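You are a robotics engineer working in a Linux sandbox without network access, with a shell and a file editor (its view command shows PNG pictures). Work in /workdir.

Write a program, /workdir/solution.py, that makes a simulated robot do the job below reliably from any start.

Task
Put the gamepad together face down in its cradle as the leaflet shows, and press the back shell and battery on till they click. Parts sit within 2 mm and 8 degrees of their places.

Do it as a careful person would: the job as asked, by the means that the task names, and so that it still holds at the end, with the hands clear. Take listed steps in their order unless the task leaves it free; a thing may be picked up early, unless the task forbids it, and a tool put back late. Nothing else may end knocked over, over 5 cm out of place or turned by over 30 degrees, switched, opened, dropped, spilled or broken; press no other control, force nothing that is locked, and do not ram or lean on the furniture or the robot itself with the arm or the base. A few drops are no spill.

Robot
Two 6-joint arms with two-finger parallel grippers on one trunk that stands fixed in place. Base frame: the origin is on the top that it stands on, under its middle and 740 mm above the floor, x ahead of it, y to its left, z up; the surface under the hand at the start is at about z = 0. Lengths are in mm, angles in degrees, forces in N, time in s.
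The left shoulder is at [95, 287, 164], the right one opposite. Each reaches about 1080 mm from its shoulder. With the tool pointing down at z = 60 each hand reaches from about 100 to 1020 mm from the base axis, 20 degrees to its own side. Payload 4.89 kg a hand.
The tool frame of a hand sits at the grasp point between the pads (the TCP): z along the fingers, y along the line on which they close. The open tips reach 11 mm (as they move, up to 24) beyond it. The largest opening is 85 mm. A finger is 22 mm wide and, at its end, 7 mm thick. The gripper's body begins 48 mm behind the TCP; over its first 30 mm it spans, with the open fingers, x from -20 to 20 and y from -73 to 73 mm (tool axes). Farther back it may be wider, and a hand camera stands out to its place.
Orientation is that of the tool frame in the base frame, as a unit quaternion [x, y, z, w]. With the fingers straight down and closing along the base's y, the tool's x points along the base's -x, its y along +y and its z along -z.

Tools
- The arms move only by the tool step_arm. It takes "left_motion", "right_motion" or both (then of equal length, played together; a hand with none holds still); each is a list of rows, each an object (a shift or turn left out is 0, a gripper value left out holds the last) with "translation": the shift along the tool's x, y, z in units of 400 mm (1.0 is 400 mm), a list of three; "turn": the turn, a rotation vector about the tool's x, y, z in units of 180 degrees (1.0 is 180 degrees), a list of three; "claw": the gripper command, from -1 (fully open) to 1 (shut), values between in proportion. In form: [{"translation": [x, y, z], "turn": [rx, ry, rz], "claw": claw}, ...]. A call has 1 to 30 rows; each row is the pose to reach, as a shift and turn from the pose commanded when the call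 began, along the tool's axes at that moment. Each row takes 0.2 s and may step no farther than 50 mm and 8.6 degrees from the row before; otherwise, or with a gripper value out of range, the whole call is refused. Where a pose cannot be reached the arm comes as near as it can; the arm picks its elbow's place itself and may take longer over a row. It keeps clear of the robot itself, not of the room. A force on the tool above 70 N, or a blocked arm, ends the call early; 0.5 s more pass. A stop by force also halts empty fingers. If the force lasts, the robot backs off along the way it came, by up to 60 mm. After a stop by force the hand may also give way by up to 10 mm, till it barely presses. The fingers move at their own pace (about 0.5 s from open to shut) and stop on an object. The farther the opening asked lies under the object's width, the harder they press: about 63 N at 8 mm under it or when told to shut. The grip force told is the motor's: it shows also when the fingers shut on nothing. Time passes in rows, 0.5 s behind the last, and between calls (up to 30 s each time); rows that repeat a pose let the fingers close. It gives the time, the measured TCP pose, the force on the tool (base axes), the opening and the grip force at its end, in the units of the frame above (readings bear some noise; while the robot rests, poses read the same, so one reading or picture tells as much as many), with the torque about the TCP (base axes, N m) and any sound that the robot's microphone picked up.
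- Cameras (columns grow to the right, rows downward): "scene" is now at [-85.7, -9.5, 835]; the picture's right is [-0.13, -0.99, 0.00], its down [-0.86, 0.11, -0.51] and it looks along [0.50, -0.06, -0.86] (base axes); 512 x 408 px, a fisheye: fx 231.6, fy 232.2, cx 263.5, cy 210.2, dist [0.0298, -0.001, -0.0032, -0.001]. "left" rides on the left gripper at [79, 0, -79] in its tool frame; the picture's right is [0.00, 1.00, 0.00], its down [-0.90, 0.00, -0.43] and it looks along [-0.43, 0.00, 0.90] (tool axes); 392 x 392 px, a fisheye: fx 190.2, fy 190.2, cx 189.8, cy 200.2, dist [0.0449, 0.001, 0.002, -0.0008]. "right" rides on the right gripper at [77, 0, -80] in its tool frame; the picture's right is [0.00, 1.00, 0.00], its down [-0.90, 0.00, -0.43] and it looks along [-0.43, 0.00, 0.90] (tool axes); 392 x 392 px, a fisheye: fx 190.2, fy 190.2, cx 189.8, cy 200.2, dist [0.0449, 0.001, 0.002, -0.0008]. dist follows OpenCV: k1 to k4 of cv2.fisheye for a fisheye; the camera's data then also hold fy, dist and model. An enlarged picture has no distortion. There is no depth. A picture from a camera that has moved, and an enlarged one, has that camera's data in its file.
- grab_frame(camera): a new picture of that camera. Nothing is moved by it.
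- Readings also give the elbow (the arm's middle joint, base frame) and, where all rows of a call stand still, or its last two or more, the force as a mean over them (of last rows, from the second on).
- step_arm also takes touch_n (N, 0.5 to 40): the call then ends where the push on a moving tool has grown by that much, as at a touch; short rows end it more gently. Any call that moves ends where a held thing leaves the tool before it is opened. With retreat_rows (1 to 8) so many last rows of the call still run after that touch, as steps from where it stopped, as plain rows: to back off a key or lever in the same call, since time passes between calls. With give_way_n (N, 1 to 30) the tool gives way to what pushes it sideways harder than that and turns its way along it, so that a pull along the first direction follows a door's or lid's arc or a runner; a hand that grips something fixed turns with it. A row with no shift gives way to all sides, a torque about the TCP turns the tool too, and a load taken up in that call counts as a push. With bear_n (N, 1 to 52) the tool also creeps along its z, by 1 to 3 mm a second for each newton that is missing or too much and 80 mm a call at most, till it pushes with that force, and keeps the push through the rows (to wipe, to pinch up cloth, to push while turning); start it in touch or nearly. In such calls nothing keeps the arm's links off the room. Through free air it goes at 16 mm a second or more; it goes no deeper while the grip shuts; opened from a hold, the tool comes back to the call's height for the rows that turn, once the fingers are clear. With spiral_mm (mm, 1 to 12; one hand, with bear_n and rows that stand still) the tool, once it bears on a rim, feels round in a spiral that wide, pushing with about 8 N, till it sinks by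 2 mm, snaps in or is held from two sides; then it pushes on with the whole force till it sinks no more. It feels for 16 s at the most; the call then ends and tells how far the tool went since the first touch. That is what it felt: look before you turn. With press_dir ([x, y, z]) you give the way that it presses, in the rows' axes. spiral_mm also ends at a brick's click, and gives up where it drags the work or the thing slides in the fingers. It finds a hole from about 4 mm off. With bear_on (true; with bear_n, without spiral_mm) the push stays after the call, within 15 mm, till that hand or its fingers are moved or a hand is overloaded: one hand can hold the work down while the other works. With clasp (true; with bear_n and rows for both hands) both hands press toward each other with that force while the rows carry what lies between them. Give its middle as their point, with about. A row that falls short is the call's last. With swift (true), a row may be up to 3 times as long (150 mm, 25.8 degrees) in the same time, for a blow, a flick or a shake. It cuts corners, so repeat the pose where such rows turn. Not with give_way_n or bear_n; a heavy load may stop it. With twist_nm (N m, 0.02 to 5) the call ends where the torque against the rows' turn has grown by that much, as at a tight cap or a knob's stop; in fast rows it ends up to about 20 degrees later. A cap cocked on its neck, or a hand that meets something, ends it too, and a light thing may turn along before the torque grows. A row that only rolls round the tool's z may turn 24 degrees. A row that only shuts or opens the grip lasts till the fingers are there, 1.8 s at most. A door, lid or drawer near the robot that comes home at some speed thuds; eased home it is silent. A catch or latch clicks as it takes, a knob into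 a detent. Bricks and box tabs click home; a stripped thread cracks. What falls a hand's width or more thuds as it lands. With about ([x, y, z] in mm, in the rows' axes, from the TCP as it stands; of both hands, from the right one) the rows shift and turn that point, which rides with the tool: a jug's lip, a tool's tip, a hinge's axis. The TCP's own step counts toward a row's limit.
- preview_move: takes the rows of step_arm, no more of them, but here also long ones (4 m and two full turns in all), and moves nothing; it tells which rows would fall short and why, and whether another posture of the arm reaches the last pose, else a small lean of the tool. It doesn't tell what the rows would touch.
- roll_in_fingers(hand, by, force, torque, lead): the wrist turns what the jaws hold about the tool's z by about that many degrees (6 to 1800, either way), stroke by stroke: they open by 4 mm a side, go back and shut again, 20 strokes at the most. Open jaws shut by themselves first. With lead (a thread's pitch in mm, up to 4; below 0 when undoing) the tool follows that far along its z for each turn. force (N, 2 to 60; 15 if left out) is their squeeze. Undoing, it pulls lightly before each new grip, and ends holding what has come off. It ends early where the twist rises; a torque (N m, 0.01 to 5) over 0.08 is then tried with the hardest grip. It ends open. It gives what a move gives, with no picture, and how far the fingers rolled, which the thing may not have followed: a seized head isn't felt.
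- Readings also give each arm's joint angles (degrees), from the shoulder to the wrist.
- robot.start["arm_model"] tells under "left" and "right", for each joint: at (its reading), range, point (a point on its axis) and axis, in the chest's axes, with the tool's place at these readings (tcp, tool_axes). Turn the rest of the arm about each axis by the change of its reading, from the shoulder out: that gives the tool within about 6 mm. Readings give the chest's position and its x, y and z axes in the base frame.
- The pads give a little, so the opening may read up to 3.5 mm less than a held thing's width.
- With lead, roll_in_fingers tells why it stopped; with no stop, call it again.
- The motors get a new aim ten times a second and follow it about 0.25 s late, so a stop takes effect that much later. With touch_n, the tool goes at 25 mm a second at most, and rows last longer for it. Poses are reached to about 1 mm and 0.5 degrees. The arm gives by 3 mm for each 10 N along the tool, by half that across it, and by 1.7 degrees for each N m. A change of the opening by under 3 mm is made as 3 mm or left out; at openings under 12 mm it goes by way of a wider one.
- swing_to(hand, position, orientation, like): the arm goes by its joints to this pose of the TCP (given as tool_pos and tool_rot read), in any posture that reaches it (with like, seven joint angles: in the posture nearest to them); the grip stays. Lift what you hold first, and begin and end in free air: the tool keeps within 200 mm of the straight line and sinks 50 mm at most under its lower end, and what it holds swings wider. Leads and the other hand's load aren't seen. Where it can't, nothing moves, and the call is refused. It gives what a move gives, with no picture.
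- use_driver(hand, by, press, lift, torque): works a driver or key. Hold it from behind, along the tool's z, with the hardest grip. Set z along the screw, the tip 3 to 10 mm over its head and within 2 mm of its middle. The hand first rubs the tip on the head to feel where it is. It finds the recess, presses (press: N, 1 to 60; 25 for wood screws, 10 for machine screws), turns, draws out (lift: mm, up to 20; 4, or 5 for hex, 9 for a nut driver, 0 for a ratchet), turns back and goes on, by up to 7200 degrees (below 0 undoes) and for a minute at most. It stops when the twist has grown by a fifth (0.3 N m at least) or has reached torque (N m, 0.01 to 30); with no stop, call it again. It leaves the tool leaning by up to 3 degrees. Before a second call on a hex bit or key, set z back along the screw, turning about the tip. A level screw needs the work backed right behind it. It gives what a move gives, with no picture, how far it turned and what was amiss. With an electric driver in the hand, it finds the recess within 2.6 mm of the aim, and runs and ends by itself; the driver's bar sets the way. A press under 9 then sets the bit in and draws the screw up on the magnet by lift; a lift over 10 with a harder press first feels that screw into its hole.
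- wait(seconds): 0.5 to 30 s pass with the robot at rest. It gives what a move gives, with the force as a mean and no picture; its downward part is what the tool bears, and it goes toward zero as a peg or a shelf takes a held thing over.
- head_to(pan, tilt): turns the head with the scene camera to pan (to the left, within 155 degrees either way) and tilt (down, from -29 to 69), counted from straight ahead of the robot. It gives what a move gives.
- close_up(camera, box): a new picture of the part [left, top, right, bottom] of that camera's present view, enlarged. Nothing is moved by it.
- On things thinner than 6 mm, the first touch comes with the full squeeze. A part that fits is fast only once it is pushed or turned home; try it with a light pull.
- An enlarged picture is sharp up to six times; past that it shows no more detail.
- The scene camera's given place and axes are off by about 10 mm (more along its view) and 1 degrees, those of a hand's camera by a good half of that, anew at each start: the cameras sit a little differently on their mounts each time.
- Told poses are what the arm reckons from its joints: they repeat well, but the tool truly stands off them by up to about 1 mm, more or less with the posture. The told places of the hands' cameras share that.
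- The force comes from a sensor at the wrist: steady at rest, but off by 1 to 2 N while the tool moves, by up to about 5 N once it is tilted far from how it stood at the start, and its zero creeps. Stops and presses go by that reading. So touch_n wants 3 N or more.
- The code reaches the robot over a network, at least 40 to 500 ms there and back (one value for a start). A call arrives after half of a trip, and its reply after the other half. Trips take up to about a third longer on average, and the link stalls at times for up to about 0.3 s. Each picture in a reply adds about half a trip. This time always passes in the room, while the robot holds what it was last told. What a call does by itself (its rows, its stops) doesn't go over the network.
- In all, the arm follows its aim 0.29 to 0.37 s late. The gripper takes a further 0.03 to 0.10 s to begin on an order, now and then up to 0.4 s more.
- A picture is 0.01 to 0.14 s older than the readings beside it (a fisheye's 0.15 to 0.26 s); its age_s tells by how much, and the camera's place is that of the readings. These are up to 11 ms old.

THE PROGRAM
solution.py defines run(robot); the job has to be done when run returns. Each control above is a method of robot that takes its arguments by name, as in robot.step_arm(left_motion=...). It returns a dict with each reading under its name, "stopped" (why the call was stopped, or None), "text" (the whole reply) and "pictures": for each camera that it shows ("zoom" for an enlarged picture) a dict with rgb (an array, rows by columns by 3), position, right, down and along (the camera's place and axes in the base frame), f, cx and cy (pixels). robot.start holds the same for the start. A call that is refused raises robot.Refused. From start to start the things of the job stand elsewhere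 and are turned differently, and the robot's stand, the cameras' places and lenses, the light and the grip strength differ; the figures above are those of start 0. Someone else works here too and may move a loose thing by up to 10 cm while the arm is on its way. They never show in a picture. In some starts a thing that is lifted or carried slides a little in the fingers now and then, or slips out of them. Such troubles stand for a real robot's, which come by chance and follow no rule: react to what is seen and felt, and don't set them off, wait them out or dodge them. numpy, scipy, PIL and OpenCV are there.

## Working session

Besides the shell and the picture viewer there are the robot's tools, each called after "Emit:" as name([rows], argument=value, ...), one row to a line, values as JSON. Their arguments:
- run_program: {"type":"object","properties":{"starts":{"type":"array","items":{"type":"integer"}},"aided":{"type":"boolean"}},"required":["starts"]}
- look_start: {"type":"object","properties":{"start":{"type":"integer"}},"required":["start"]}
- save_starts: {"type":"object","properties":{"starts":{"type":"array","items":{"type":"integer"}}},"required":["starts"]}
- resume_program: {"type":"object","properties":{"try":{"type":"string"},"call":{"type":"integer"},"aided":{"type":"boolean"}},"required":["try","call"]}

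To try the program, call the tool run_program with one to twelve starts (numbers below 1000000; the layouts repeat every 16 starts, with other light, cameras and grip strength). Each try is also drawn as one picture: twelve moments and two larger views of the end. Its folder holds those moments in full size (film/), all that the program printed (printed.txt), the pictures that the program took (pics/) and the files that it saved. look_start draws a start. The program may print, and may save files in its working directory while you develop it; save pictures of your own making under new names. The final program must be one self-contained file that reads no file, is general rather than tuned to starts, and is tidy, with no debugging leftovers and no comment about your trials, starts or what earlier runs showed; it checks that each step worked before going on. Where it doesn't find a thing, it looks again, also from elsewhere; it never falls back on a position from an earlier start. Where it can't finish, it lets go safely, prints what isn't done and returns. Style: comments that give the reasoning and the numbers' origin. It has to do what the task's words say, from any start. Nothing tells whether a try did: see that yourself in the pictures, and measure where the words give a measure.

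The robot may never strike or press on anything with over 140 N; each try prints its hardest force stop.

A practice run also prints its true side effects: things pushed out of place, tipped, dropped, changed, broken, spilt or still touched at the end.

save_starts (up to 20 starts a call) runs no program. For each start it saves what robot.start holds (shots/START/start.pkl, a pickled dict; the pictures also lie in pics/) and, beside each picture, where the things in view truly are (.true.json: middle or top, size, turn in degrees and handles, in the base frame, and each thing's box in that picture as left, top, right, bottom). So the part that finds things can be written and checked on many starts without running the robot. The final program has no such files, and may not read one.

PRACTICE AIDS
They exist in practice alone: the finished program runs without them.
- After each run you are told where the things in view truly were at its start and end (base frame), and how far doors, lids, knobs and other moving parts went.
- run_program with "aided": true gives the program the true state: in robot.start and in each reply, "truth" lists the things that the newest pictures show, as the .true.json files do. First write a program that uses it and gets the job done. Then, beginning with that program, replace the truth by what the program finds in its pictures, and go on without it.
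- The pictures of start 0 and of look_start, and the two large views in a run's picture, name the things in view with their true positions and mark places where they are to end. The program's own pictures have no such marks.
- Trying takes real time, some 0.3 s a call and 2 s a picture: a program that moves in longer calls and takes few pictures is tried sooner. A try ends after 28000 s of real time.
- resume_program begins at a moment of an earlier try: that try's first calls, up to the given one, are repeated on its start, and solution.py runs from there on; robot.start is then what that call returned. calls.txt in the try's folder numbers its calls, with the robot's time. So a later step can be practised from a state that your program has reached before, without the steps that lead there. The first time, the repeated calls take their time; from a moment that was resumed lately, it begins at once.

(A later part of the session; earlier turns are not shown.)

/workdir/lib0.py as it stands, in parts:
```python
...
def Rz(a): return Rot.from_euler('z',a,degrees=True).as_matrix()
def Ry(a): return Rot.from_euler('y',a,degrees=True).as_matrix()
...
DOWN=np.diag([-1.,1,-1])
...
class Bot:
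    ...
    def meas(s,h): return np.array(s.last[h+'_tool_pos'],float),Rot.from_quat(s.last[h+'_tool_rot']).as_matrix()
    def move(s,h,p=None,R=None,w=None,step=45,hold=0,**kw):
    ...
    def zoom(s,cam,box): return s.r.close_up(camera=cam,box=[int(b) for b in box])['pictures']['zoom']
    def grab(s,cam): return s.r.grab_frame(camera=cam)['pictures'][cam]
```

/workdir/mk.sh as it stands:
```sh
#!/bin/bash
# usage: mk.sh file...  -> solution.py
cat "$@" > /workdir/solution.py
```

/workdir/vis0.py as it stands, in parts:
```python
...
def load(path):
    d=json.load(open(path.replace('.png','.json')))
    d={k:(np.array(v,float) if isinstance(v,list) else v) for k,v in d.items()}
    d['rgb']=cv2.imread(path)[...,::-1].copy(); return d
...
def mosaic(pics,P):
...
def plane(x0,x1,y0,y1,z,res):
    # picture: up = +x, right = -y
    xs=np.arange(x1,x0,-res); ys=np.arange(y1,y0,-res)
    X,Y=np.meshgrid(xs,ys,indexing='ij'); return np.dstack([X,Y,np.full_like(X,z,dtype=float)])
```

View /workdir/v/a.png

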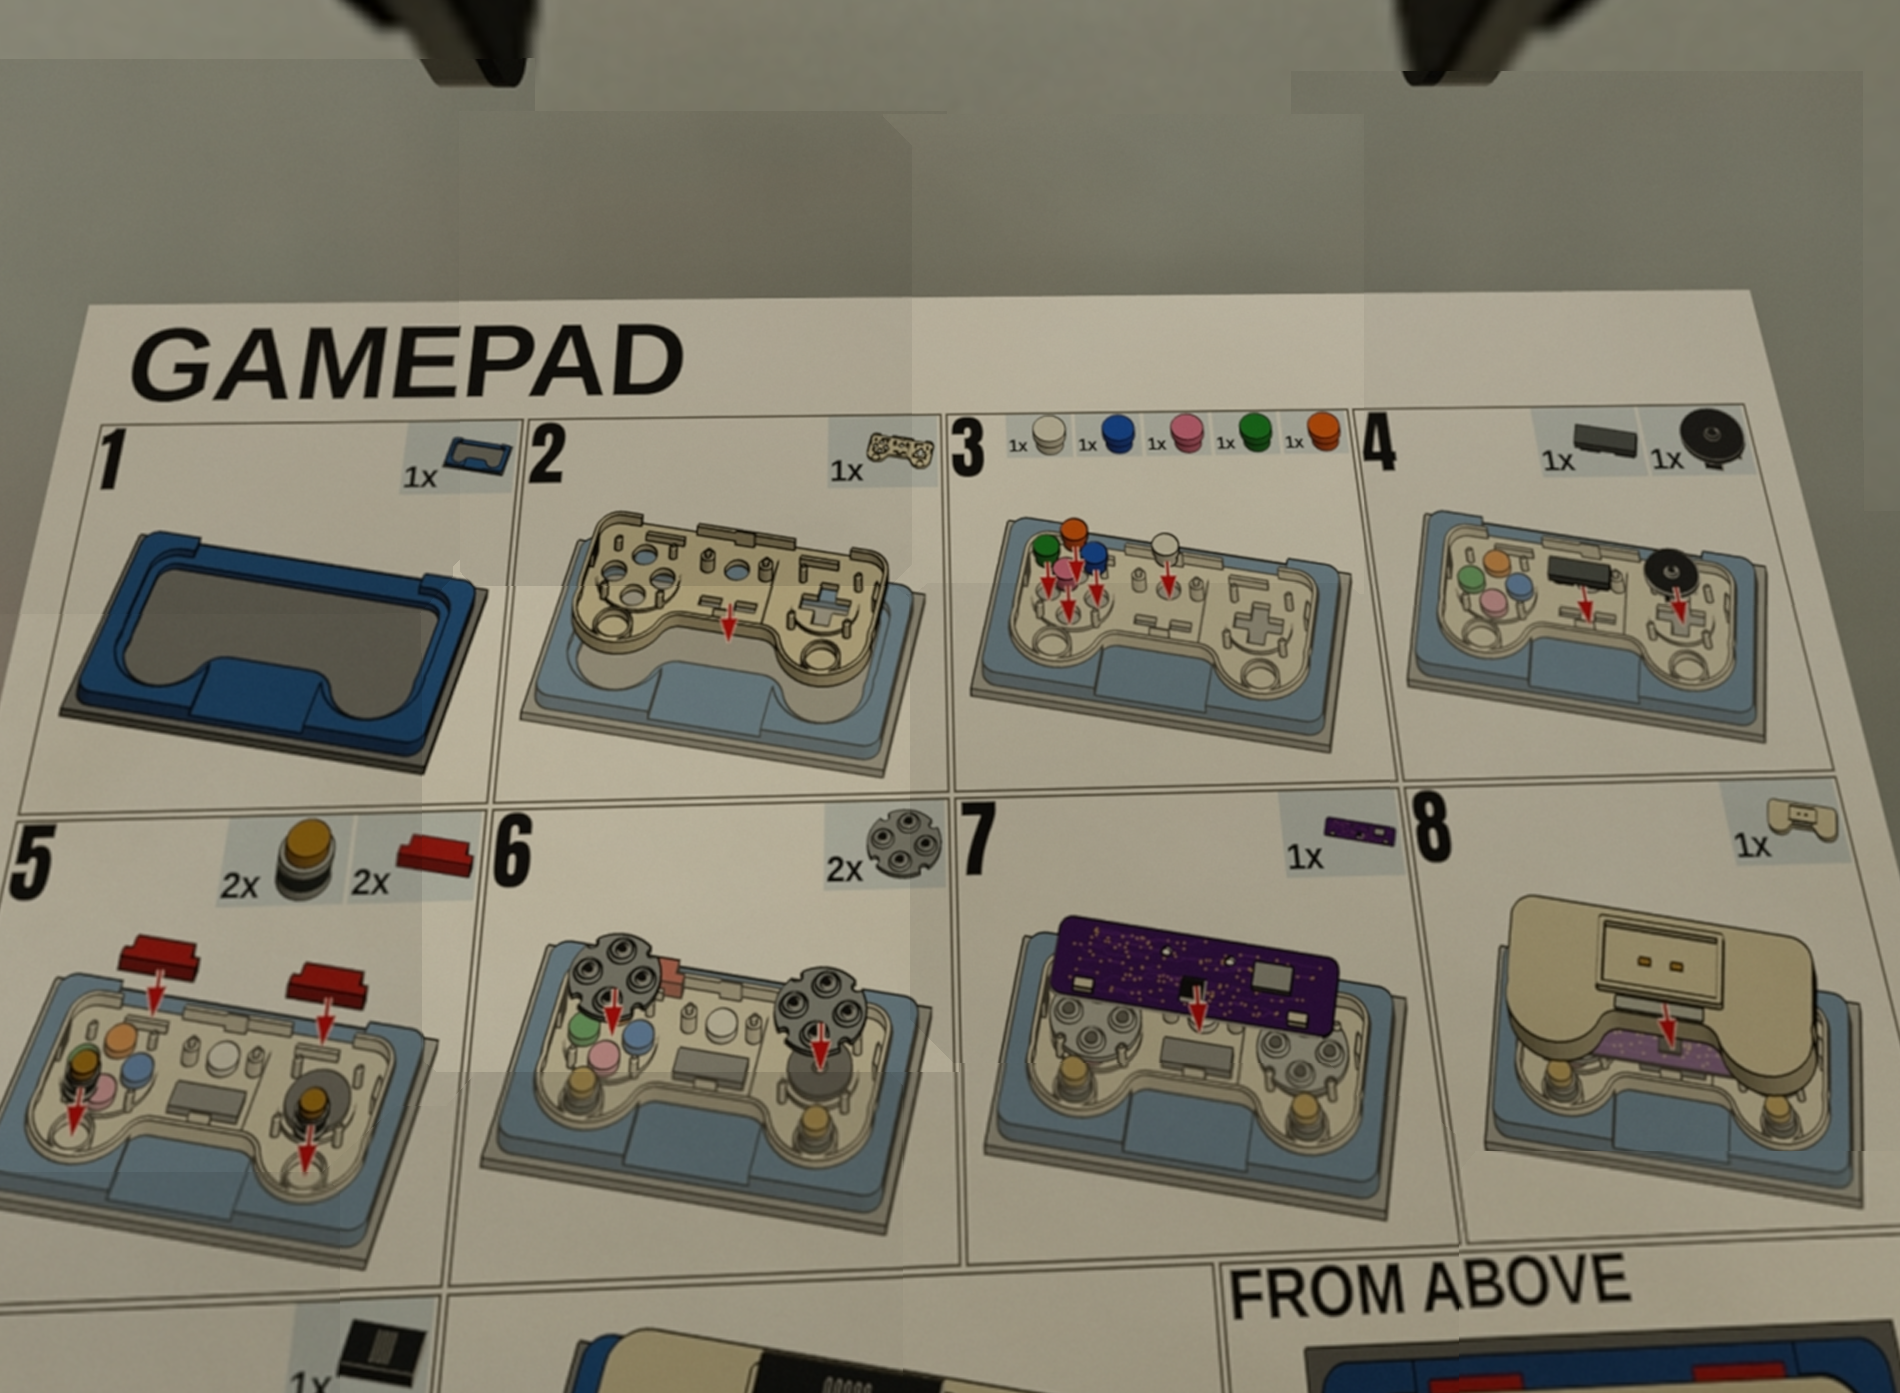

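```bash
cd /workdir
python3 - <<'E'
import pickle
from vis0 import *
z=pickle.load(open('runs/004_start2/z.pkl','rb'))
p=z[0]
u,v=np.meshgrid(np.linspace(0.95,-0.95,1500),np.linspace(-0.7,-1.35,513))
P=p['position']+300*(p['along']+u[...,None]*p['right']+v[...,None]*p['down'])
cv2.imwrite('v/a.png',mosaic(z,P)[...,::-1])
E
cat > t1.py <<'E'
def look(b,h,target,dist,yaw=0,pitch=25.4):
    # camera axis at target; pitch 25.4 = camera straight down
    R=Rz(yaw)@Ry(pitch)@DOWN
    al=R@np.array([-.429,0,.903])
    cam=np.array(target,float)-dist*al
    b.move(h,cam-R@np.array([78,0,-79.5]),R)
def run(robot):
    b=Bot(robot)
    out={}
    b.move('right',[400,-20,330])
    def shots(h,name,boxes):
        out[name]=[b.grab(h)]+[b.zoom(h,x) for x in boxes]
    def grid(x0,y0,nx,ny,s): return [[x0+i*(s-6),y0+j*(s-6),x0+i*(s-6)+s,y0+j*(s-6)+s] for i in range(nx) for j in range(ny)]
    look(b,'right',[255,-10,20],200)
    print(b.last['text'])
    shots('right','cradle',grid(80,135,2,1,120))
    look(b,'right',[228,-178,20],190)
    shots('right','pads',grid(125,165,2,1,70))
    look(b,'right',[300,-210,20],190)
    shots('right','board',grid(112,160,2,1,80))
    look(b,'right',[395,-210,20],190)
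    shots('right','back',grid(95,150,2,1,100))
    look(b,'right',[436,-56,20],190)
    shots('right','batt',grid(150,160,1,1,80))
    b.move('right',[350,-250,250],DOWN)
    look(b,'left',[401,214,20],190)
    shots('left','face',grid(95,135,3,2,70))
    pickle.dump(out,open('z.pkl','wb'))
E
./mk.sh lib0.py t1.py
```

```text
(no output)
```

View /workdir/v/a.png

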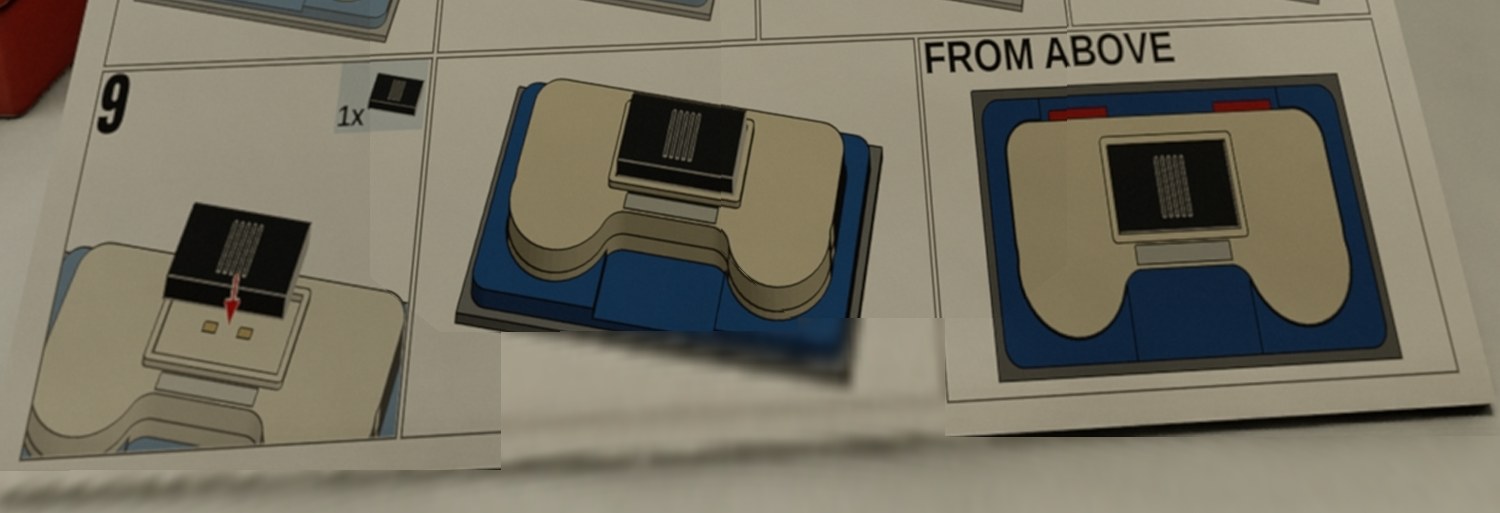

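Emit:
run_program(starts=[2])

```text
start 2: the program ran to its end; ended at 14 s after 29 calls; force stops 0; side effects: none; picture: runs/005_start2/film.png
truly, at the start (base frame, mm): gamepad face shell middle [401.0, 214.0, 26.0], turned -80.0 degrees; green gamepad button middle [177.0, 200.0, 6.0], turned 86.0 degrees; pink gamepad button middle [240.0, 262.0, 16.0], turned -132.0 degrees; blue gamepad button middle [138.0, 31.0, 6.0], turned -74.0 degrees; white gamepad button middle [122.0, 306.0, 7.0], turned 137.0 degrees; menu key strip middle [101.0, 209.0, 6.0], turned 1.0 degrees; shoulder key middle [161.0, 134.0, 5.0], turned -176.0 degrees; shoulder key middle [242.0, 193.0, 15.0], turned 42.0 degrees; small vibration motor middle [283.0, 307.0, 8.0], turned 4.0 degrees; small vibration motor middle [300.0, 154.0, 19.0], turned -108.0 degrees; rubber contact pad middle [228.0, -145.0, 21.0], turned -90.0 degrees; rubber contact pad middle [228.0, -210.0, 21.0], turned -90.0 degrees; gamepad circuit board middle [300.0, -210.0, 23.0], turned -90.0 degrees; gamepad back shell middle [395.0, -210.0, 19.0], turned -90.0 degrees; clip-on battery middle [436.0, -56.0, 17.0], turned 85.0 degrees; gamepad leaflet middle [613.0, -20.0, 133.0], turned -88.0 degrees
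truly, at the end (base frame, mm): gamepad face shell middle [401.0, 214.0, 26.0], turned -80.0 degrees; cross key middle [87.0, -21.0, 6.0], turned 145.0 degrees; orange gamepad button middle [46.0, 171.0, 6.0], turned 105.0 degrees; green gamepad button middle [177.0, 200.0, 6.0], turned 86.0 degrees; pink gamepad button middle [240.0, 262.0, 16.0], turned -132.0 degrees; blue gamepad button middle [138.0, 31.0, 6.0], turned -74.0 degrees; white gamepad button middle [122.0, 306.0, 7.0], turned 137.0 degrees; menu key strip middle [101.0, 209.0, 6.0], turned 1.0 degrees; shoulder key middle [161.0, 134.0, 5.0], turned -176.0 degrees; shoulder key middle [242.0, 193.0, 15.0], turned 42.0 degrees; small vibration motor middle [283.0, 307.0, 8.0], turned 4.0 degrees; small vibration motor middle [300.0, 154.0, 19.0], turned -108.0 degrees; rubber contact pad middle [228.0, -145.0, 21.0], turned -90.0 degrees; rubber contact pad middle [228.0, -210.0, 21.0], turned -90.0 degrees; gamepad circuit board middle [300.0, -210.0, 23.0], turned -90.0 degrees; gamepad back shell middle [395.0, -210.0, 19.0], turned -90.0 degrees
t: 3.5
left_tool_pos: [499.4, 375.2, 305.5]
left_tool_rot: [0.0, 1.0, 0.0, 0.0]
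left_force: [0.0, 0.1, 0.2]
left_ft_torque: [-0.02, 0.01, 0.0]
left_grip_width: 85.3
left_grip_force: 0.1
left_joint angles: [-11.8, -9.4, 0.0, 104.6, 95.2, 90.0, -11.9]
left_elbow: [-6.0, 398.9, 583.1]
right_tool_pos: [290.4, -9.4, 115.1]
right_tool_rot: [-0.002, 0.976, -0.001, -0.218]
right_force: [0.7, 0.2, -0.6]
right_ft_torque: [-0.02, 0.12, 0.0]
right_grip_width: 85.3
right_grip_force: 0.0
right_joint angles: [36.3, 11.9, 0.0, 110.5, 101.6, 75.5, 33.4]
right_elbow: [126.9, -362.0, 580.0]
right joints allow a turn about the tool's z of: [140.0, -200.0]
chest position: [0.1, 0.0, 164.2]
chest axes: [[1.0, 0.0, 0.0], [0.0, 1.0, 0.0], [0.0, 0.0, 1.0]]
head pan, tilt: [3.6, 52.1]
```

```bash
cd /workdir; cat >> vis0.py <<'E'
def grid(im,x0,x1,y0,y1,res,step=10):
    im=im.copy()
    for x in np.arange(np.ceil(x0/step)*step,x1,step):
        r=int(round((x1-x)/res)); cv2.line(im,(0,r),(10,r),(255,255,0),1); cv2.putText(im,'%d'%x,(12,r+4),0,0.4,(255,255,0),1)
    for y in np.arange(np.ceil(y0/step)*step,y1,step):
        c=int(round((y1-y)/res)); cv2.line(im,(c,0),(c,10),(255,255,0),1); cv2.putText(im,'%d'%y,(c-12,22),0,0.4,(255,255,0),1)
    return im
def ortho(pics,c,yaw,z,hx,hy,res,g=True,gain=1.0):
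    P=plane(-hx,hx,-hy,hy,z,res); a=np.radians(yaw)
    Q=P.copy(); Q[...,0]=c[0]+np.cos(a)*P[...,0]-np.sin(a)*P[...,1]; Q[...,1]=c[1]+np.sin(a)*P[...,0]+np.cos(a)*P[...,1]
    im=mosaic(pics,Q)
    if gain!=1: im=np.clip(255*(im/255.)**(1/gain),0,255).astype(np.uint8)
    return grid(im,-hx,hx,-hy,hy,res) if g else im
def save(n,im): cv2.imwrite('/workdir/v/'+n+'.png',im[...,::-1])
E
python3 - <<'E'
import pickle
from vis0 import *
z=pickle.load(open('runs/005_start2/z.pkl','rb'))
save('a',ortho(z['face'],[401,214],10,20,52,95,0.125))
a=ortho(z['cradle'],[255,-10],0,25,65,105,0.25); b=ortho(z['back'],[395,-210],0,28,50,105,0.25)
c=ortho(z['board'],[300,-210],0,23,30,80,0.2); d=ortho(z['pads'],[228,-178],0,22,30,80,0.2); e=ortho(z['batt'],[436,-56],-5,24,32,80,0.2,gain=1.6)
save('b',np.hstack([np.vstack([a,b]),np.vstack([c,d,e])]))
E
```

```text
(no output)
```

View /workdir/v/a.png

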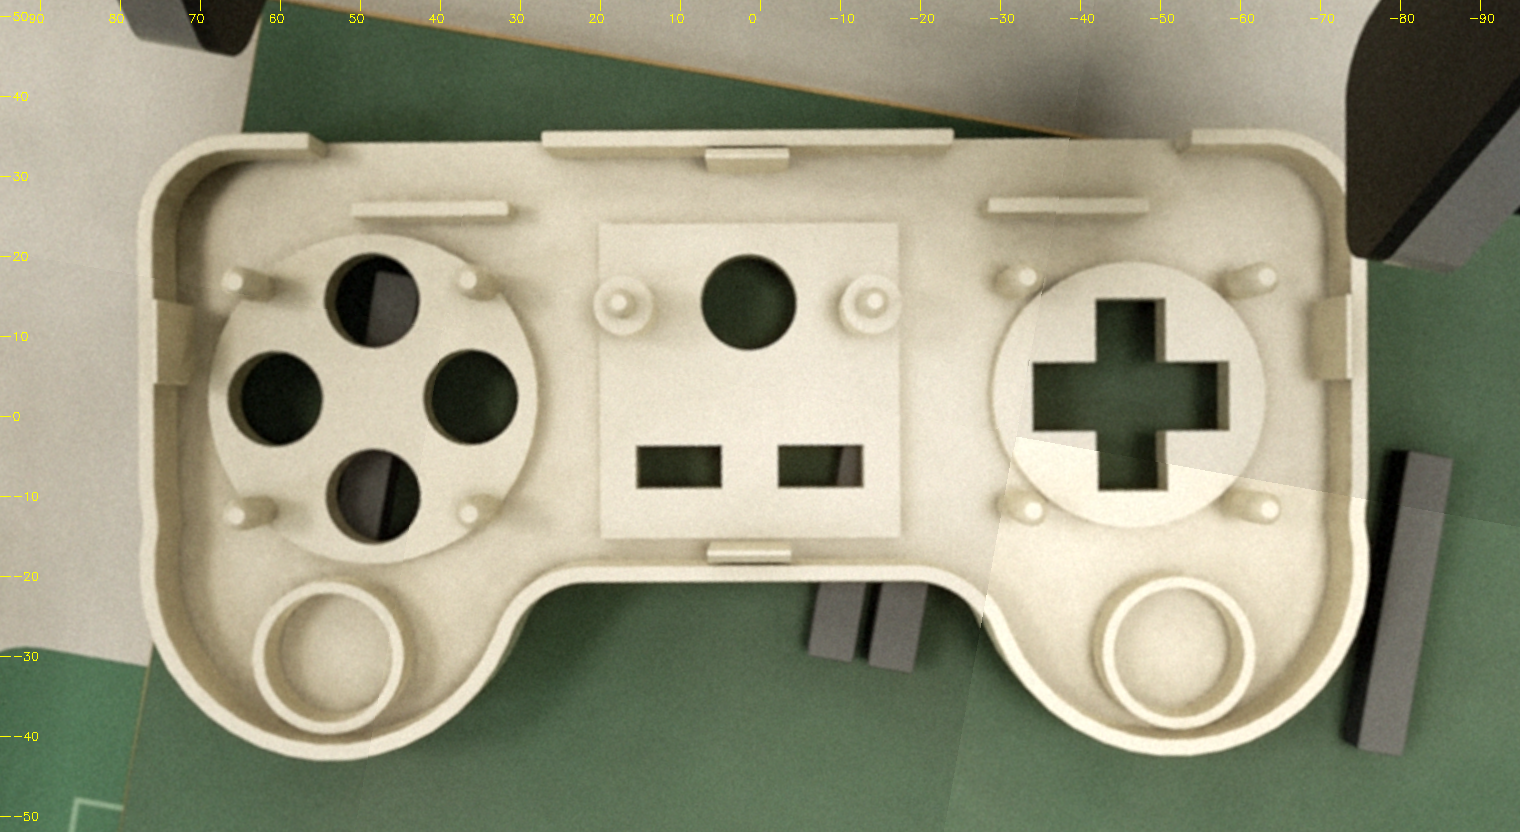

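View /workdir/v/b.png

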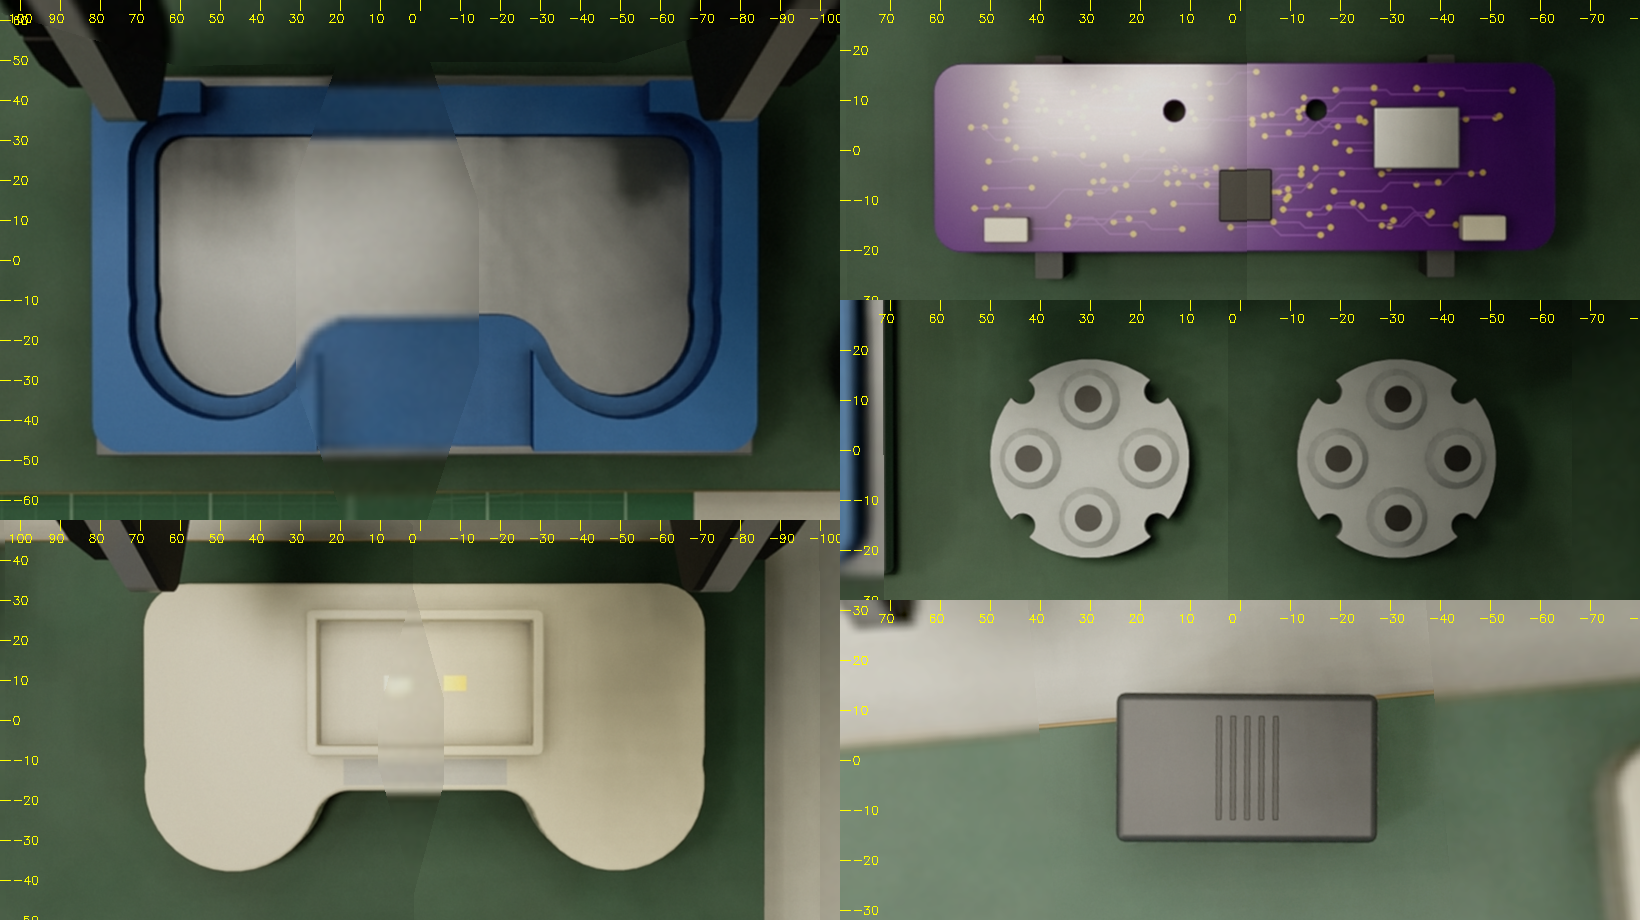

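```bash
cd /workdir; cat > t1.py <<'E'
def project(pic,P):
    P=np.asarray(P,float); d=P-pic['position']
    x=d@pic['right']; y=d@pic['down']; z=d@pic['along']
    r=np.hypot(x,y)+1e-9; th=np.arctan2(r,z); k=pic['dist']; t2=th*th
    s=th*(1+t2*(k[0]+t2*(k[1]+t2*(k[2]+t2*k[3]))))/r
    return np.stack([pic['cx']+pic['f']*s*x,pic['cy']+pic['fy']*s*y],-1)
def look(b,h,target,dist,yaw=0,pitch=25.4,off=0):
    R=Rz(yaw)@Ry(pitch)@DOWN
    a=np.radians(25.4-off)
    al=R@np.array([-np.sin(a),0,np.cos(a)])
    cam=np.array(target,float)-dist*al
    p=cam-R@np.array([78,0,-79.5])
    cur=b.cmd[h][0]
    if np.linalg.norm(cur-p)>120: b.move(h,[cur[0],cur[1],max(cur[2],140)]); b.move(h,[p[0],p[1],max(p[2],140)],R)
    b.move(h,p,R,hold=2)
    e=np.linalg.norm(b.meas(h)[0]-p)
    if e>2: print('short',target,yaw,pitch,e)
def run(robot):
    b=Bot(robot)
    out={}
    def shot(h,name,pts,rad):
        c=dict(robot.start['pictures'][h]); p0=np.array(robot.start[h+'_tool_pos']); R0=Rot.from_quat(robot.start[h+'_tool_rot']).as_matrix()
        p,R=b.meas(h); M=R@R0.T
        c['position']=p+M@(c['position']-p0)
        for k in('right','down','along'): c[k]=M@c[k]
        for q in pts:
            uv=project(c,q); s=max(33,190*rad/np.linalg.norm(c['position']-q))
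            box=np.clip([uv[0]-s,uv[1]-s,uv[0]+s,uv[1]+s],0,392)
            z=b.zoom(h,box); z['tool']=(p,R); z['hand']=h
            out.setdefault(name,[]).append(z)
    b.move('left',[300,520,300])
    b.move('right',[400,-20,330])
    for yaw,pitch in[(0,25),(0,0),(0,-25),(80,25),(80,-10),(-60,25),(-60,-10)]:
        look(b,'right',[300,-210,22],170,yaw,pitch,10); shot('right','board',np.array([[300,-185,22],[300,-240,22]]),36)
    for yaw,pitch in[(0,25),(0,-30),(80,-20)]:
        look(b,'right',[228,-178,22],170,yaw,pitch,10); shot('right','pads',np.array([[228,-145,22]]),30)
    for yaw,pitch in[(0,25),(0,-30),(80,-20)]:
        look(b,'right',[255,-10,22],200,yaw,pitch,15); shot('right','cradle',np.array([[255,-60,22],[255,40,22]]),65)
    for yaw,pitch in[(0,25),(0,-30),(80,-20)]:
        look(b,'right',[395,-210,22],200,yaw,pitch,15); shot('right','back',np.array([[395,-250,22],[395,-170,22]]),50)
    for yaw,pitch in[(0,25),(0,-30)]:
        look(b,'right',[436,-56,22],190,yaw,pitch,15); shot('right','batt',np.array([[436,-56,18]]),38)
    F=np.array([[401,214,24]])+np.array([[0,-50,0],[0,0,0],[0,50,0]])@Rz(10).T
    for yaw,pitch in[(10,25),(10,-30),(100,-25),(55,-20)]:
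        look(b,'right',[401,214,24],220,yaw,pitch,15); shot('right','face',F,45)
    for name,q in dict(motor=[300,154,19],key=[242,193,15],pink=[240,262,16],motor2=[283,307,8],green=[177,200,6],key2=[161,134,5],strip=[101,209,6],blue=[138,31,6]).items():
        for yaw,pitch in[(70,25),(70,-30),(110,-30)]:
            look(b,'right',q,175,yaw,pitch,12); shot('right',name,np.array([q]),25)
    pickle.dump(out,open('z.pkl','wb'))
    b.move('right',[300,-300,300],DOWN)
E
./mk.sh lib0.py t1.py
```

```text
(no output)
```

Emit:
run_program(starts=[2])

```text
start 2: the program ran to its end; ended at 147 s after 136 calls; force stops 0; side effects: none; picture: runs/006_start2/film.png
truly, at the start (base frame, mm): gamepad face shell middle [401.0, 214.0, 26.0], turned -80.0 degrees; green gamepad button middle [177.0, 200.0, 6.0], turned 86.0 degrees; pink gamepad button middle [240.0, 262.0, 16.0], turned -132.0 degrees; blue gamepad button middle [138.0, 31.0, 6.0], turned -74.0 degrees; white gamepad button middle [122.0, 306.0, 7.0], turned 137.0 degrees; menu key strip middle [101.0, 209.0, 6.0], turned 1.0 degrees; shoulder key middle [161.0, 134.0, 5.0], turned -176.0 degrees; shoulder key middle [242.0, 193.0, 15.0], turned 42.0 degrees; small vibration motor middle [283.0, 307.0, 8.0], turned 4.0 degrees; small vibration motor middle [300.0, 154.0, 19.0], turned -108.0 degrees; rubber contact pad middle [228.0, -145.0, 21.0], turned -90.0 degrees; rubber contact pad middle [228.0, -210.0, 21.0], turned -90.0 degrees; gamepad circuit board middle [300.0, -210.0, 23.0], turned -90.0 degrees; gamepad back shell middle [395.0, -210.0, 19.0], turned -90.0 degrees; clip-on battery middle [436.0, -56.0, 17.0], turned 85.0 degrees; gamepad leaflet middle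 [613.0, -20.0, 133.0], turned -88.0 degrees
truly, at the end (base frame, mm): gamepad face shell middle [401.0, 214.0, 26.0], turned -80.0 degrees; cross key middle [87.0, -21.0, 6.0], turned 145.0 degrees; orange gamepad button middle [46.0, 171.0, 6.0], turned 105.0 degrees; green gamepad button middle [177.0, 200.0, 6.0], turned 86.0 degrees; pink gamepad button middle [240.0, 262.0, 16.0], turned -132.0 degrees; blue gamepad button middle [138.0, 31.0, 6.0], turned -74.0 degrees; white gamepad button middle [122.0, 306.0, 7.0], turned 137.0 degrees; menu key strip middle [101.0, 209.0, 6.0], turned 1.0 degrees; shoulder key middle [161.0, 134.0, 5.0], turned -176.0 degrees; shoulder key middle [242.0, 193.0, 15.0], turned 42.0 degrees; small vibration motor middle [283.0, 307.0, 8.0], turned 4.0 degrees; small vibration motor middle [300.0, 154.0, 19.0], turned -108.0 degrees; rubber contact pad middle [228.0, -145.0, 21.0], turned -90.0 degrees; rubber contact pad middle [228.0, -210.0, 21.0], turned -90.0 degrees; gamepad circuit board middle [300.0, -210.0, 23.0], turned -90.0 degrees; gamepad back shell middle [395.0, -210.0, 19.0], turned -90.0 degrees
short [228, -178, 22] 80 -20 12.41256385213396
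STOP stopped in row 1 (right hand): the arm was blocked (forearm on something outside); the commanded pose is now the measured one
short [242, 193, 15] 70 25 65.1895825760944
short [242, 193, 15] 70 -30 60.91886567984367
short [242, 193, 15] 110 -30 59.02008178065686
short [240, 262, 16] 70 25 148.0878145563002
short [240, 262, 16] 70 -30 127.53733351871597
short [240, 262, 16] 110 -30 125.37769822056612
short [283, 307, 8] 70 25 166.32216635845782
short [283, 307, 8] 70 -30 135.3058888100115
short [283, 307, 8] 110 -30 133.80586922686877
short [177, 200, 6] 70 25 129.0023557128536
short [177, 200, 6] 70 -30 122.41195318480294
short [177, 200, 6] 110 -30 120.04303736823628
short [161, 134, 5] 70 25 110.00458768734944
short [161, 134, 5] 70 -30 121.37856799408262
short [161, 134, 5] 110 -30 118.74938225232688
short [101, 209, 6] 70 25 146.62749561446793
short [101, 209, 6] 70 -30 143.99851566376856
short [101, 209, 6] 110 -30 141.2533267110637
short [138, 31, 6] 70 25 108.7820962192646
short [138, 31, 6] 70 -30 133.19659648601598
short [138, 31, 6] 110 -30 131.072542982194
```

```bash
cd /workdir; ls runs/006_start2/film; grep -n step_arm runs/006_start2/calls.txt | sed -n 28,45p | tr '\n' ';'; python3 -c "
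import cv2,numpy as np,glob
f=sorted(glob.glob('runs/006_start2/film/*'))
print(cv2.imread(f[0]).shape)
cv2.imwrite('v/a.png',np.hstack([cv2.imread(f[i]) for i in (3,6,8)]))"
```

```text
00_0s.png
01_12s.png
02_25s.png
03_43s.png
04_55s.png
05_66s.png
06_77s.png
07_87s.png
08_100s.png
09_119s.png
10_134s.png
11_147s.png
58:58 62.5 s step_arm;60:60 63.5 s step_arm;61:61 65.5 s step_arm;62:62 66.8 s step_arm;66:66 67.8 s step_arm;67:67 69.9 s step_arm;68:68 71.1 s step_arm;72:72 74.8 s step_arm;76:76 77.3 s step_arm;80:80 79.7 s step_arm;82:82 82.3 s step_arm;84:84 84.4 s step_arm;86:86 85.3 s step_arm;87:87 87.4 s step_arm;88:88 88.2 s step_arm;90:90 90.7 s step_arm;92:92 92.8 s step_arm;94:94 94.1 s step_arm;(400, 640, 3)
```

View /workdir/v/a.png

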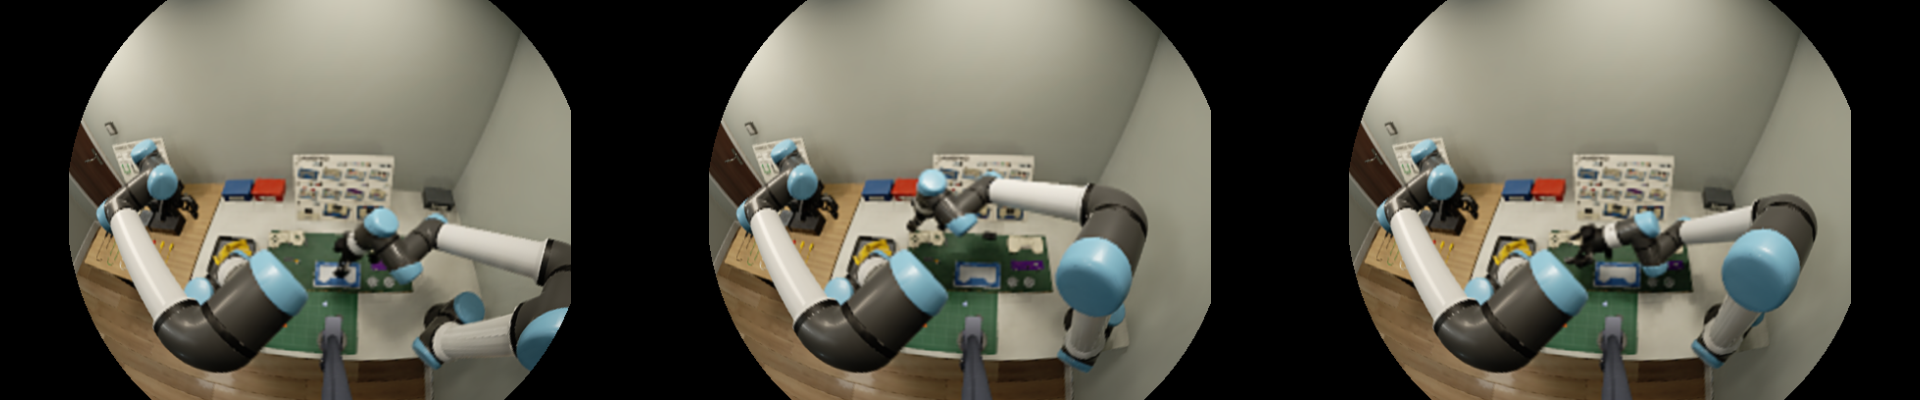

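```bash
cd /workdir; sed -n 20,42p runs/006_start2/calls.txt | tr '\n' ';'; echo; cat > cal0.py <<'E'
import pickle,sys
from vis0 import *
from scipy.optimize import least_squares
from scipy.spatial.transform import Rotation as Rot
def apply(p,x):
    q=dict(p); A=np.stack([p['right'],p['down'],p['along']],1)
    u,_,vt=np.linalg.svd(A); A=u@vt
    q['position']=p['position']+A@x[:3]; B=A@Rot.from_rotvec(np.radians(x[3:6])).as_matrix()
    q['right'],q['down'],q['along']=B.T; return q
def ray(p,uv):
    d=p['along']+(uv[:,:1]-p['cx'])/p['f']*p['right']+(uv[:,1:]-p['cy'])/p['f']*p['down']; return d/np.linalg.norm(d,axis=1)[:,None]
def dots(p):
    im=p['rgb'].astype(np.float32); y=cv2.GaussianBlur(im[...,1]-im[...,2],(0,0),1.2)
    bg=cv2.medianBlur(np.clip(y+128,0,255).astype(np.uint8),21).astype(np.float32)-128
    d=y-bg; n,l,st,c=cv2.connectedComponentsWithStats((d>30).astype(np.uint8))
    o=[]
    for i in range(1,n):
        if 12<st[i,4]<90 and bg[int(c[i,1]),int(c[i,0])]<-12:
            w=(d-25)*(l==i); ys,xs=np.nonzero(l==i); w=w[ys,xs]; o.append([xs@w/w.sum(),ys@w/w.sum()])
    return np.array(o).reshape(-1,2)
if __name__=='__main__':
    z=pickle.load(open('runs/006_start2/z.pkl','rb'))['board']
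    D=[dots(p) for p in z]; print([len(d) for d in D],[round(p['f']) for p in z])
    from scipy.spatial import cKDTree
    def onpl(p,uv,h):
        r=ray(p,uv); return (p['position']+r*((h-p['position'][2])/r[:,2])[:,None])[:,:2]
    x=np.array([0,0,-12.,0,0,0,21.6])
    ref=np.vstack([onpl(apply(z[i],x),D[i],x[6]) for i in (0,1)]); own=np.array([0]*len(D[0])+[1]*len(D[1])); idx=np.r_[np.arange(len(D[0])),np.arange(len(D[1]))]
    T=cKDTree(ref); M=[]
    for i in range(2,len(z)):
        if len(D[i])<5: continue
        q=onpl(apply(z[i],x),D[i],x[6]); best=None
        for dx in np.arange(-16,16,.5):
            for dy in np.arange(-16,16,.5):
                d,j=T.query(q+[dx,dy]); s=(d<.8).sum()
                if best is None or s>best[0]: best=(s,dx,dy,d,j)
        print(i,best[:3],len(q)); k=np.nonzero(best[3]<.8)[0]
        if best[0]>10: M+=[(i,a,own[best[4][a]],idx[best[4][a]]) for a in k]
    M=np.array(M)
    def res(x):
        Q=[onpl(apply(p,x),d,x[6]) for p,d in zip(z,D)]
        return np.concatenate([Q[i][a]-Q[j][b] for i,a,j,b in M])
    s=least_squares(res,x,loss='soft_l1',f_scale=.1); print(s.x.round(2),np.median(abs(s.fun)))
    r=s.fun.reshape(-1,2)
    for i in np.unique(M[:,0]): print(i,np.median(r[M[:,0]==i],0).round(2),end='; ')
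    np.save('cal2.npy',s.x)
E
python3 cal0.py
```

```text
20 22.6 s step_arm;21 22.6 s close_up;22 22.7 s close_up;23 24.8 s step_arm;24 24.8 s close_up;25 24.9 s close_up;26 27.8 s step_arm;27 27.8 s close_up;28 30.3 s step_arm;29 30.4 s close_up;30 31.5 s step_arm;31 31.6 s close_up;32 33.7 s step_arm;33 35.9 s step_arm;34 37.2 s step_arm;35 37.2 s close_up;36 37.3 s close_up;37 39.8 s step_arm;38 39.8 s close_up;39 39.9 s close_up;40 43.2 s step_arm;41 43.2 s close_up;42 43.3 s close_up;
[73, 44, 55, 42, 64, 42, 58, 39, 61, 43, 73, 44, 80, 53] [864, 865, 863, 856, 865, 868, 892, 842, 953, 747, 848, 877, 783, 961]
2 (np.int64(53), np.float64(0.0), np.float64(-0.5)) 55
3 (np.int64(39), np.float64(0.0), np.float64(0.0)) 42
4 (np.int64(61), np.float64(0.0), np.float64(0.0)) 64
5 (np.int64(37), np.float64(0.5), np.float64(0.0)) 42
6 (np.int64(56), np.float64(-1.5), np.float64(-1.0)) 58
7 (np.int64(34), np.float64(-1.5), np.float64(-1.0)) 39
8 (np.int64(60), np.float64(-1.0), np.float64(-1.0)) 61
9 (np.int64(37), np.float64(-1.5), np.float64(-0.5)) 43
10 (np.int64(71), np.float64(1.0), np.float64(-0.5)) 73
11 (np.int64(42), np.float64(1.0), np.float64(-0.5)) 44
12 (np.int64(75), np.float64(1.0), np.float64(-1.0)) 80
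13 (np.int64(45), np.float64(1.0), np.float64(-1.5)) 53
[ 2.02 -5.08 21.55  0.22 -0.33 -0.23 20.81] 0.08452401057510883
2 [-0.02 -0.01]; 3 [0.01 0.13]; 4 [-0.06  0.06]; 5 [-0.01  0.23]; 6 [-0.43 -0.26]; 7 [-0.39 -0.11]; 8 [-0.    0.25]; 9 [0.02 0.27]; 10 [-0.09  0.01]; 11 [0.01 0.14]; 12 [-0.04  0.07]; 13 [0.1  0.13]; 
```

```bash
cd /workdir; python3 - <<'E'
import pickle
from cal0 import *
z=pickle.load(open('runs/006_start2/z.pkl','rb'))['board']
x=np.load('cal2.npy')
for p in z[::2]: print(p['position'],p['along'],p['age_s'],p['tool'][0], p['tool'][1].T@(p['position']-p['tool'][0]))
ims=[ortho([z[i],z[i+1]],[300,-210],0,21.6,27,72,0.2) for i in (0,4,6)]
ims2=[ortho([apply(z[i],x),apply(z[i+1],x)],[300,-210],0,x[6],27,72,0.2) for i in (0,4,6)]
save('a',np.hstack([np.vstack(ims),np.vstack(ims2)]))
E
```

```text
[ 327.5 -210.3  188.8] [ 1.000e-02  4.000e-04 -9.999e-01] 0.19 [ 365.4 -209.7   84.4] [ 78.41318882  -0.41243894 -78.65959391]
[ 253.9 -210.8  185.3] [ 0.4314  0.0014 -0.9022] 0.196 [ 332.6 -210.3  106.3] [ 78.54184192  -0.34184192 -79.15808368]
[ 188.7 -210.1  151.6] [ 0.7681  0.0012 -0.6403] 0.182 [ 293.5 -209.5  111.7] [ 78.52504284  -0.47721983 -80.05622967]
[ 303.6 -180.8  189.4] [-6.0e-04  5.8e-03 -1.0e+00] 0.198 [ 311.6 -145.1   85. ] [ 77.40811424   1.53001133 -79.01577636]
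[ 286.4 -281.1  175.6] [ 0.0977  0.5726 -0.814 ] 0.175 [ 303.1 -192.3  110.9] [ 77.63113141   1.28679555 -79.51208458]
[ 313.2 -235.9  189. ] [ 0.0016 -0.0069 -1.    ] 0.197 [ 332.6 -266.7   84.6] [ 77.14168098  -1.60382861 -79.18932244]
[ 262.4 -148.   175.7] [ 0.2889 -0.5019 -0.8153] 0.173 [ 308.7 -225.6  110.9] [ 77.91751462  -1.47386222 -79.31695056]
```

View /workdir/v/a.png

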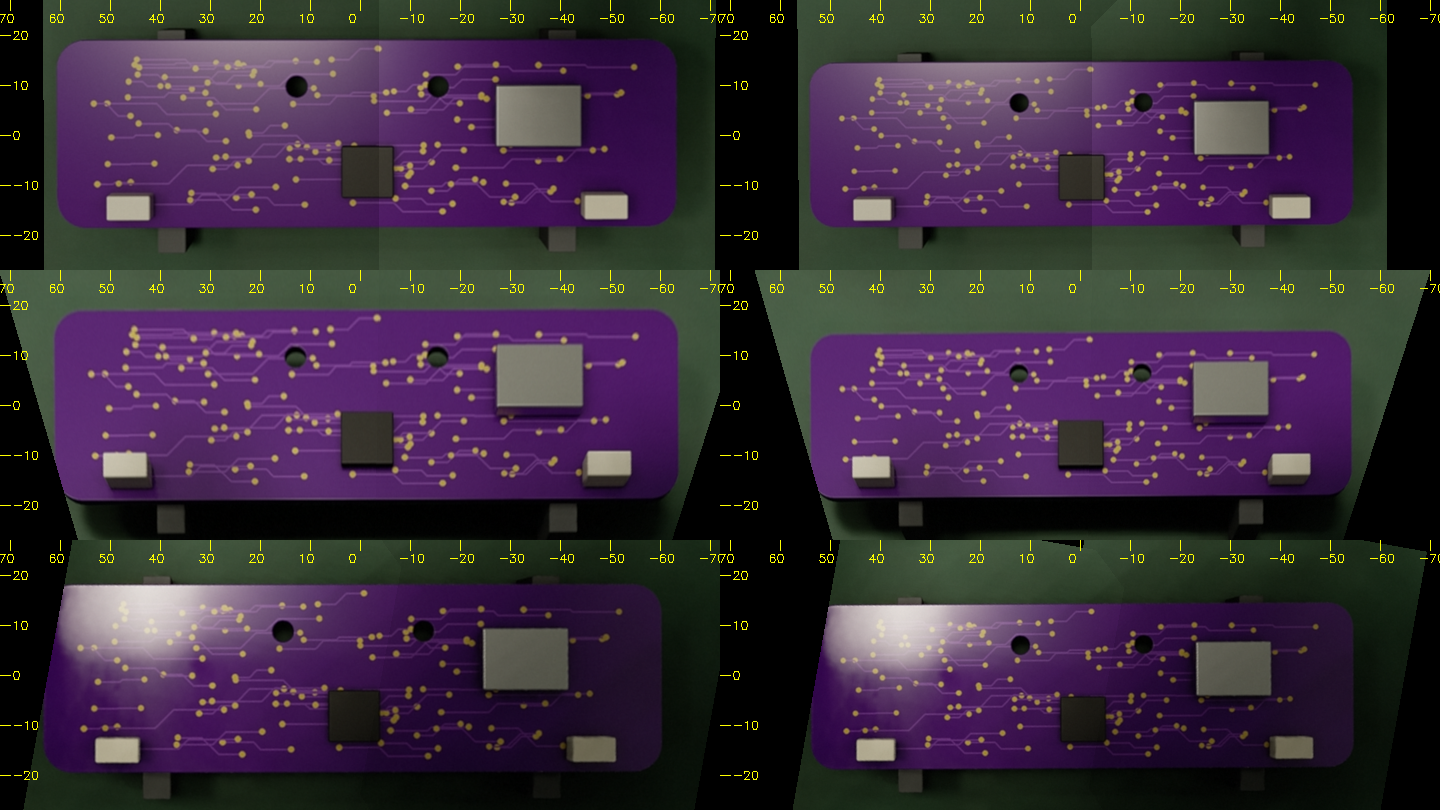

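```bash
cd /workdir; python3 - <<'E'
import pickle
from cal0 import *
np.set_printoptions(precision=2,suppress=True,linewidth=150)
Z=pickle.load(open('runs/006_start2/z.pkl','rb'))
P=[p for v in Z.values() for p in v]
def A(p):
    u,_,vt=np.linalg.svd(np.stack([p['right'],p['down'],p['along']],1)); return u@vt
R0=P[0]['tool'][1].T@A(P[0])
def res(x):
    o=[]
    for p in P:
        t,R=p['tool']
        o+=list(p['position']-t-R@x[:3]-x[3:6])
        o+=list(np.degrees(Rot.from_matrix((Rot.from_rotvec(np.radians(x[6:9])).as_matrix()@R@R0@Rot.from_rotvec(np.radians(x[9:12])).as_matrix()).T@A(p)).as_rotvec()))
    return np.array(o)
s=least_squares(res,np.r_[78,0,-79,np.zeros(9)]); print(s.x); r=s.fun.reshape(-1,6); print(r.std(0),abs(r).max(0))
for i in range(16):
    s=pickle.load(open(f'shots/{i}/start.pkl','rb')); o=[]
    for h in('left','right'):
        R=Rot.from_quat(s[h+'_tool_rot']).as_matrix(); p=s['pictures'][h]
        o+=[R.T@(p['position']-s[h+'_tool_pos']),R.T@p['along']*100,p['f'],p['cx'],p['cy']]
    if i<6: print(*o)
E
```

```text
[ 76.97   0.03 -79.83  -1.61  -0.4   -0.48  -0.02   0.02   0.     0.05   0.08   0.04]
[0.16 0.17 0.15 0.04 0.05 0.05] [0.43 0.4  0.37 0.08 0.12 0.1 ]
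[ 78.2   0.1 -79.8] [-42.87  -0.1   90.35] 190.2 189.8 200.2 [ 75.2    1.45 -79.  ] [-42.94  -0.12  90.31] 190.2 189.8 200.2
[ 77.3  -0.7 -80.2] [-42.94   0.15  90.31] 190.2 189.8 200.2 [ 77.   -1.9 -79.2] [-42.98   0.13  90.29] 190.2 189.8 200.2
[ 77.3   0.3 -80.5] [-43.01  -0.09  90.28] 190.2 189.8 200.2 [ 78.9   -0.34 -79.2 ] [-42.97  -0.08  90.3 ] 190.2 189.8 200.2
[ 76.4  -0.7 -80.1] [-43.1    0.09  90.23] 190.2 189.8 200.2 [ 75.08   0.06 -79.4 ] [-42.91   0.09  90.32] 190.2 189.8 200.2
[ 76.3  -0.5 -80.1] [-43.2   -0.02  90.19] 190.2 189.8 200.2 [ 75.1   -0.06 -79.5 ] [-43.14   0.03  90.21] 190.2 189.8 200.2
[ 77.34   0.1  -80.55] [-43.03   0.08  90.28] 190.2 189.8 200.2 [ 78.3  -0.3 -79.5] [-43.06  -0.01  90.25] 190.2 189.8 200.2
```

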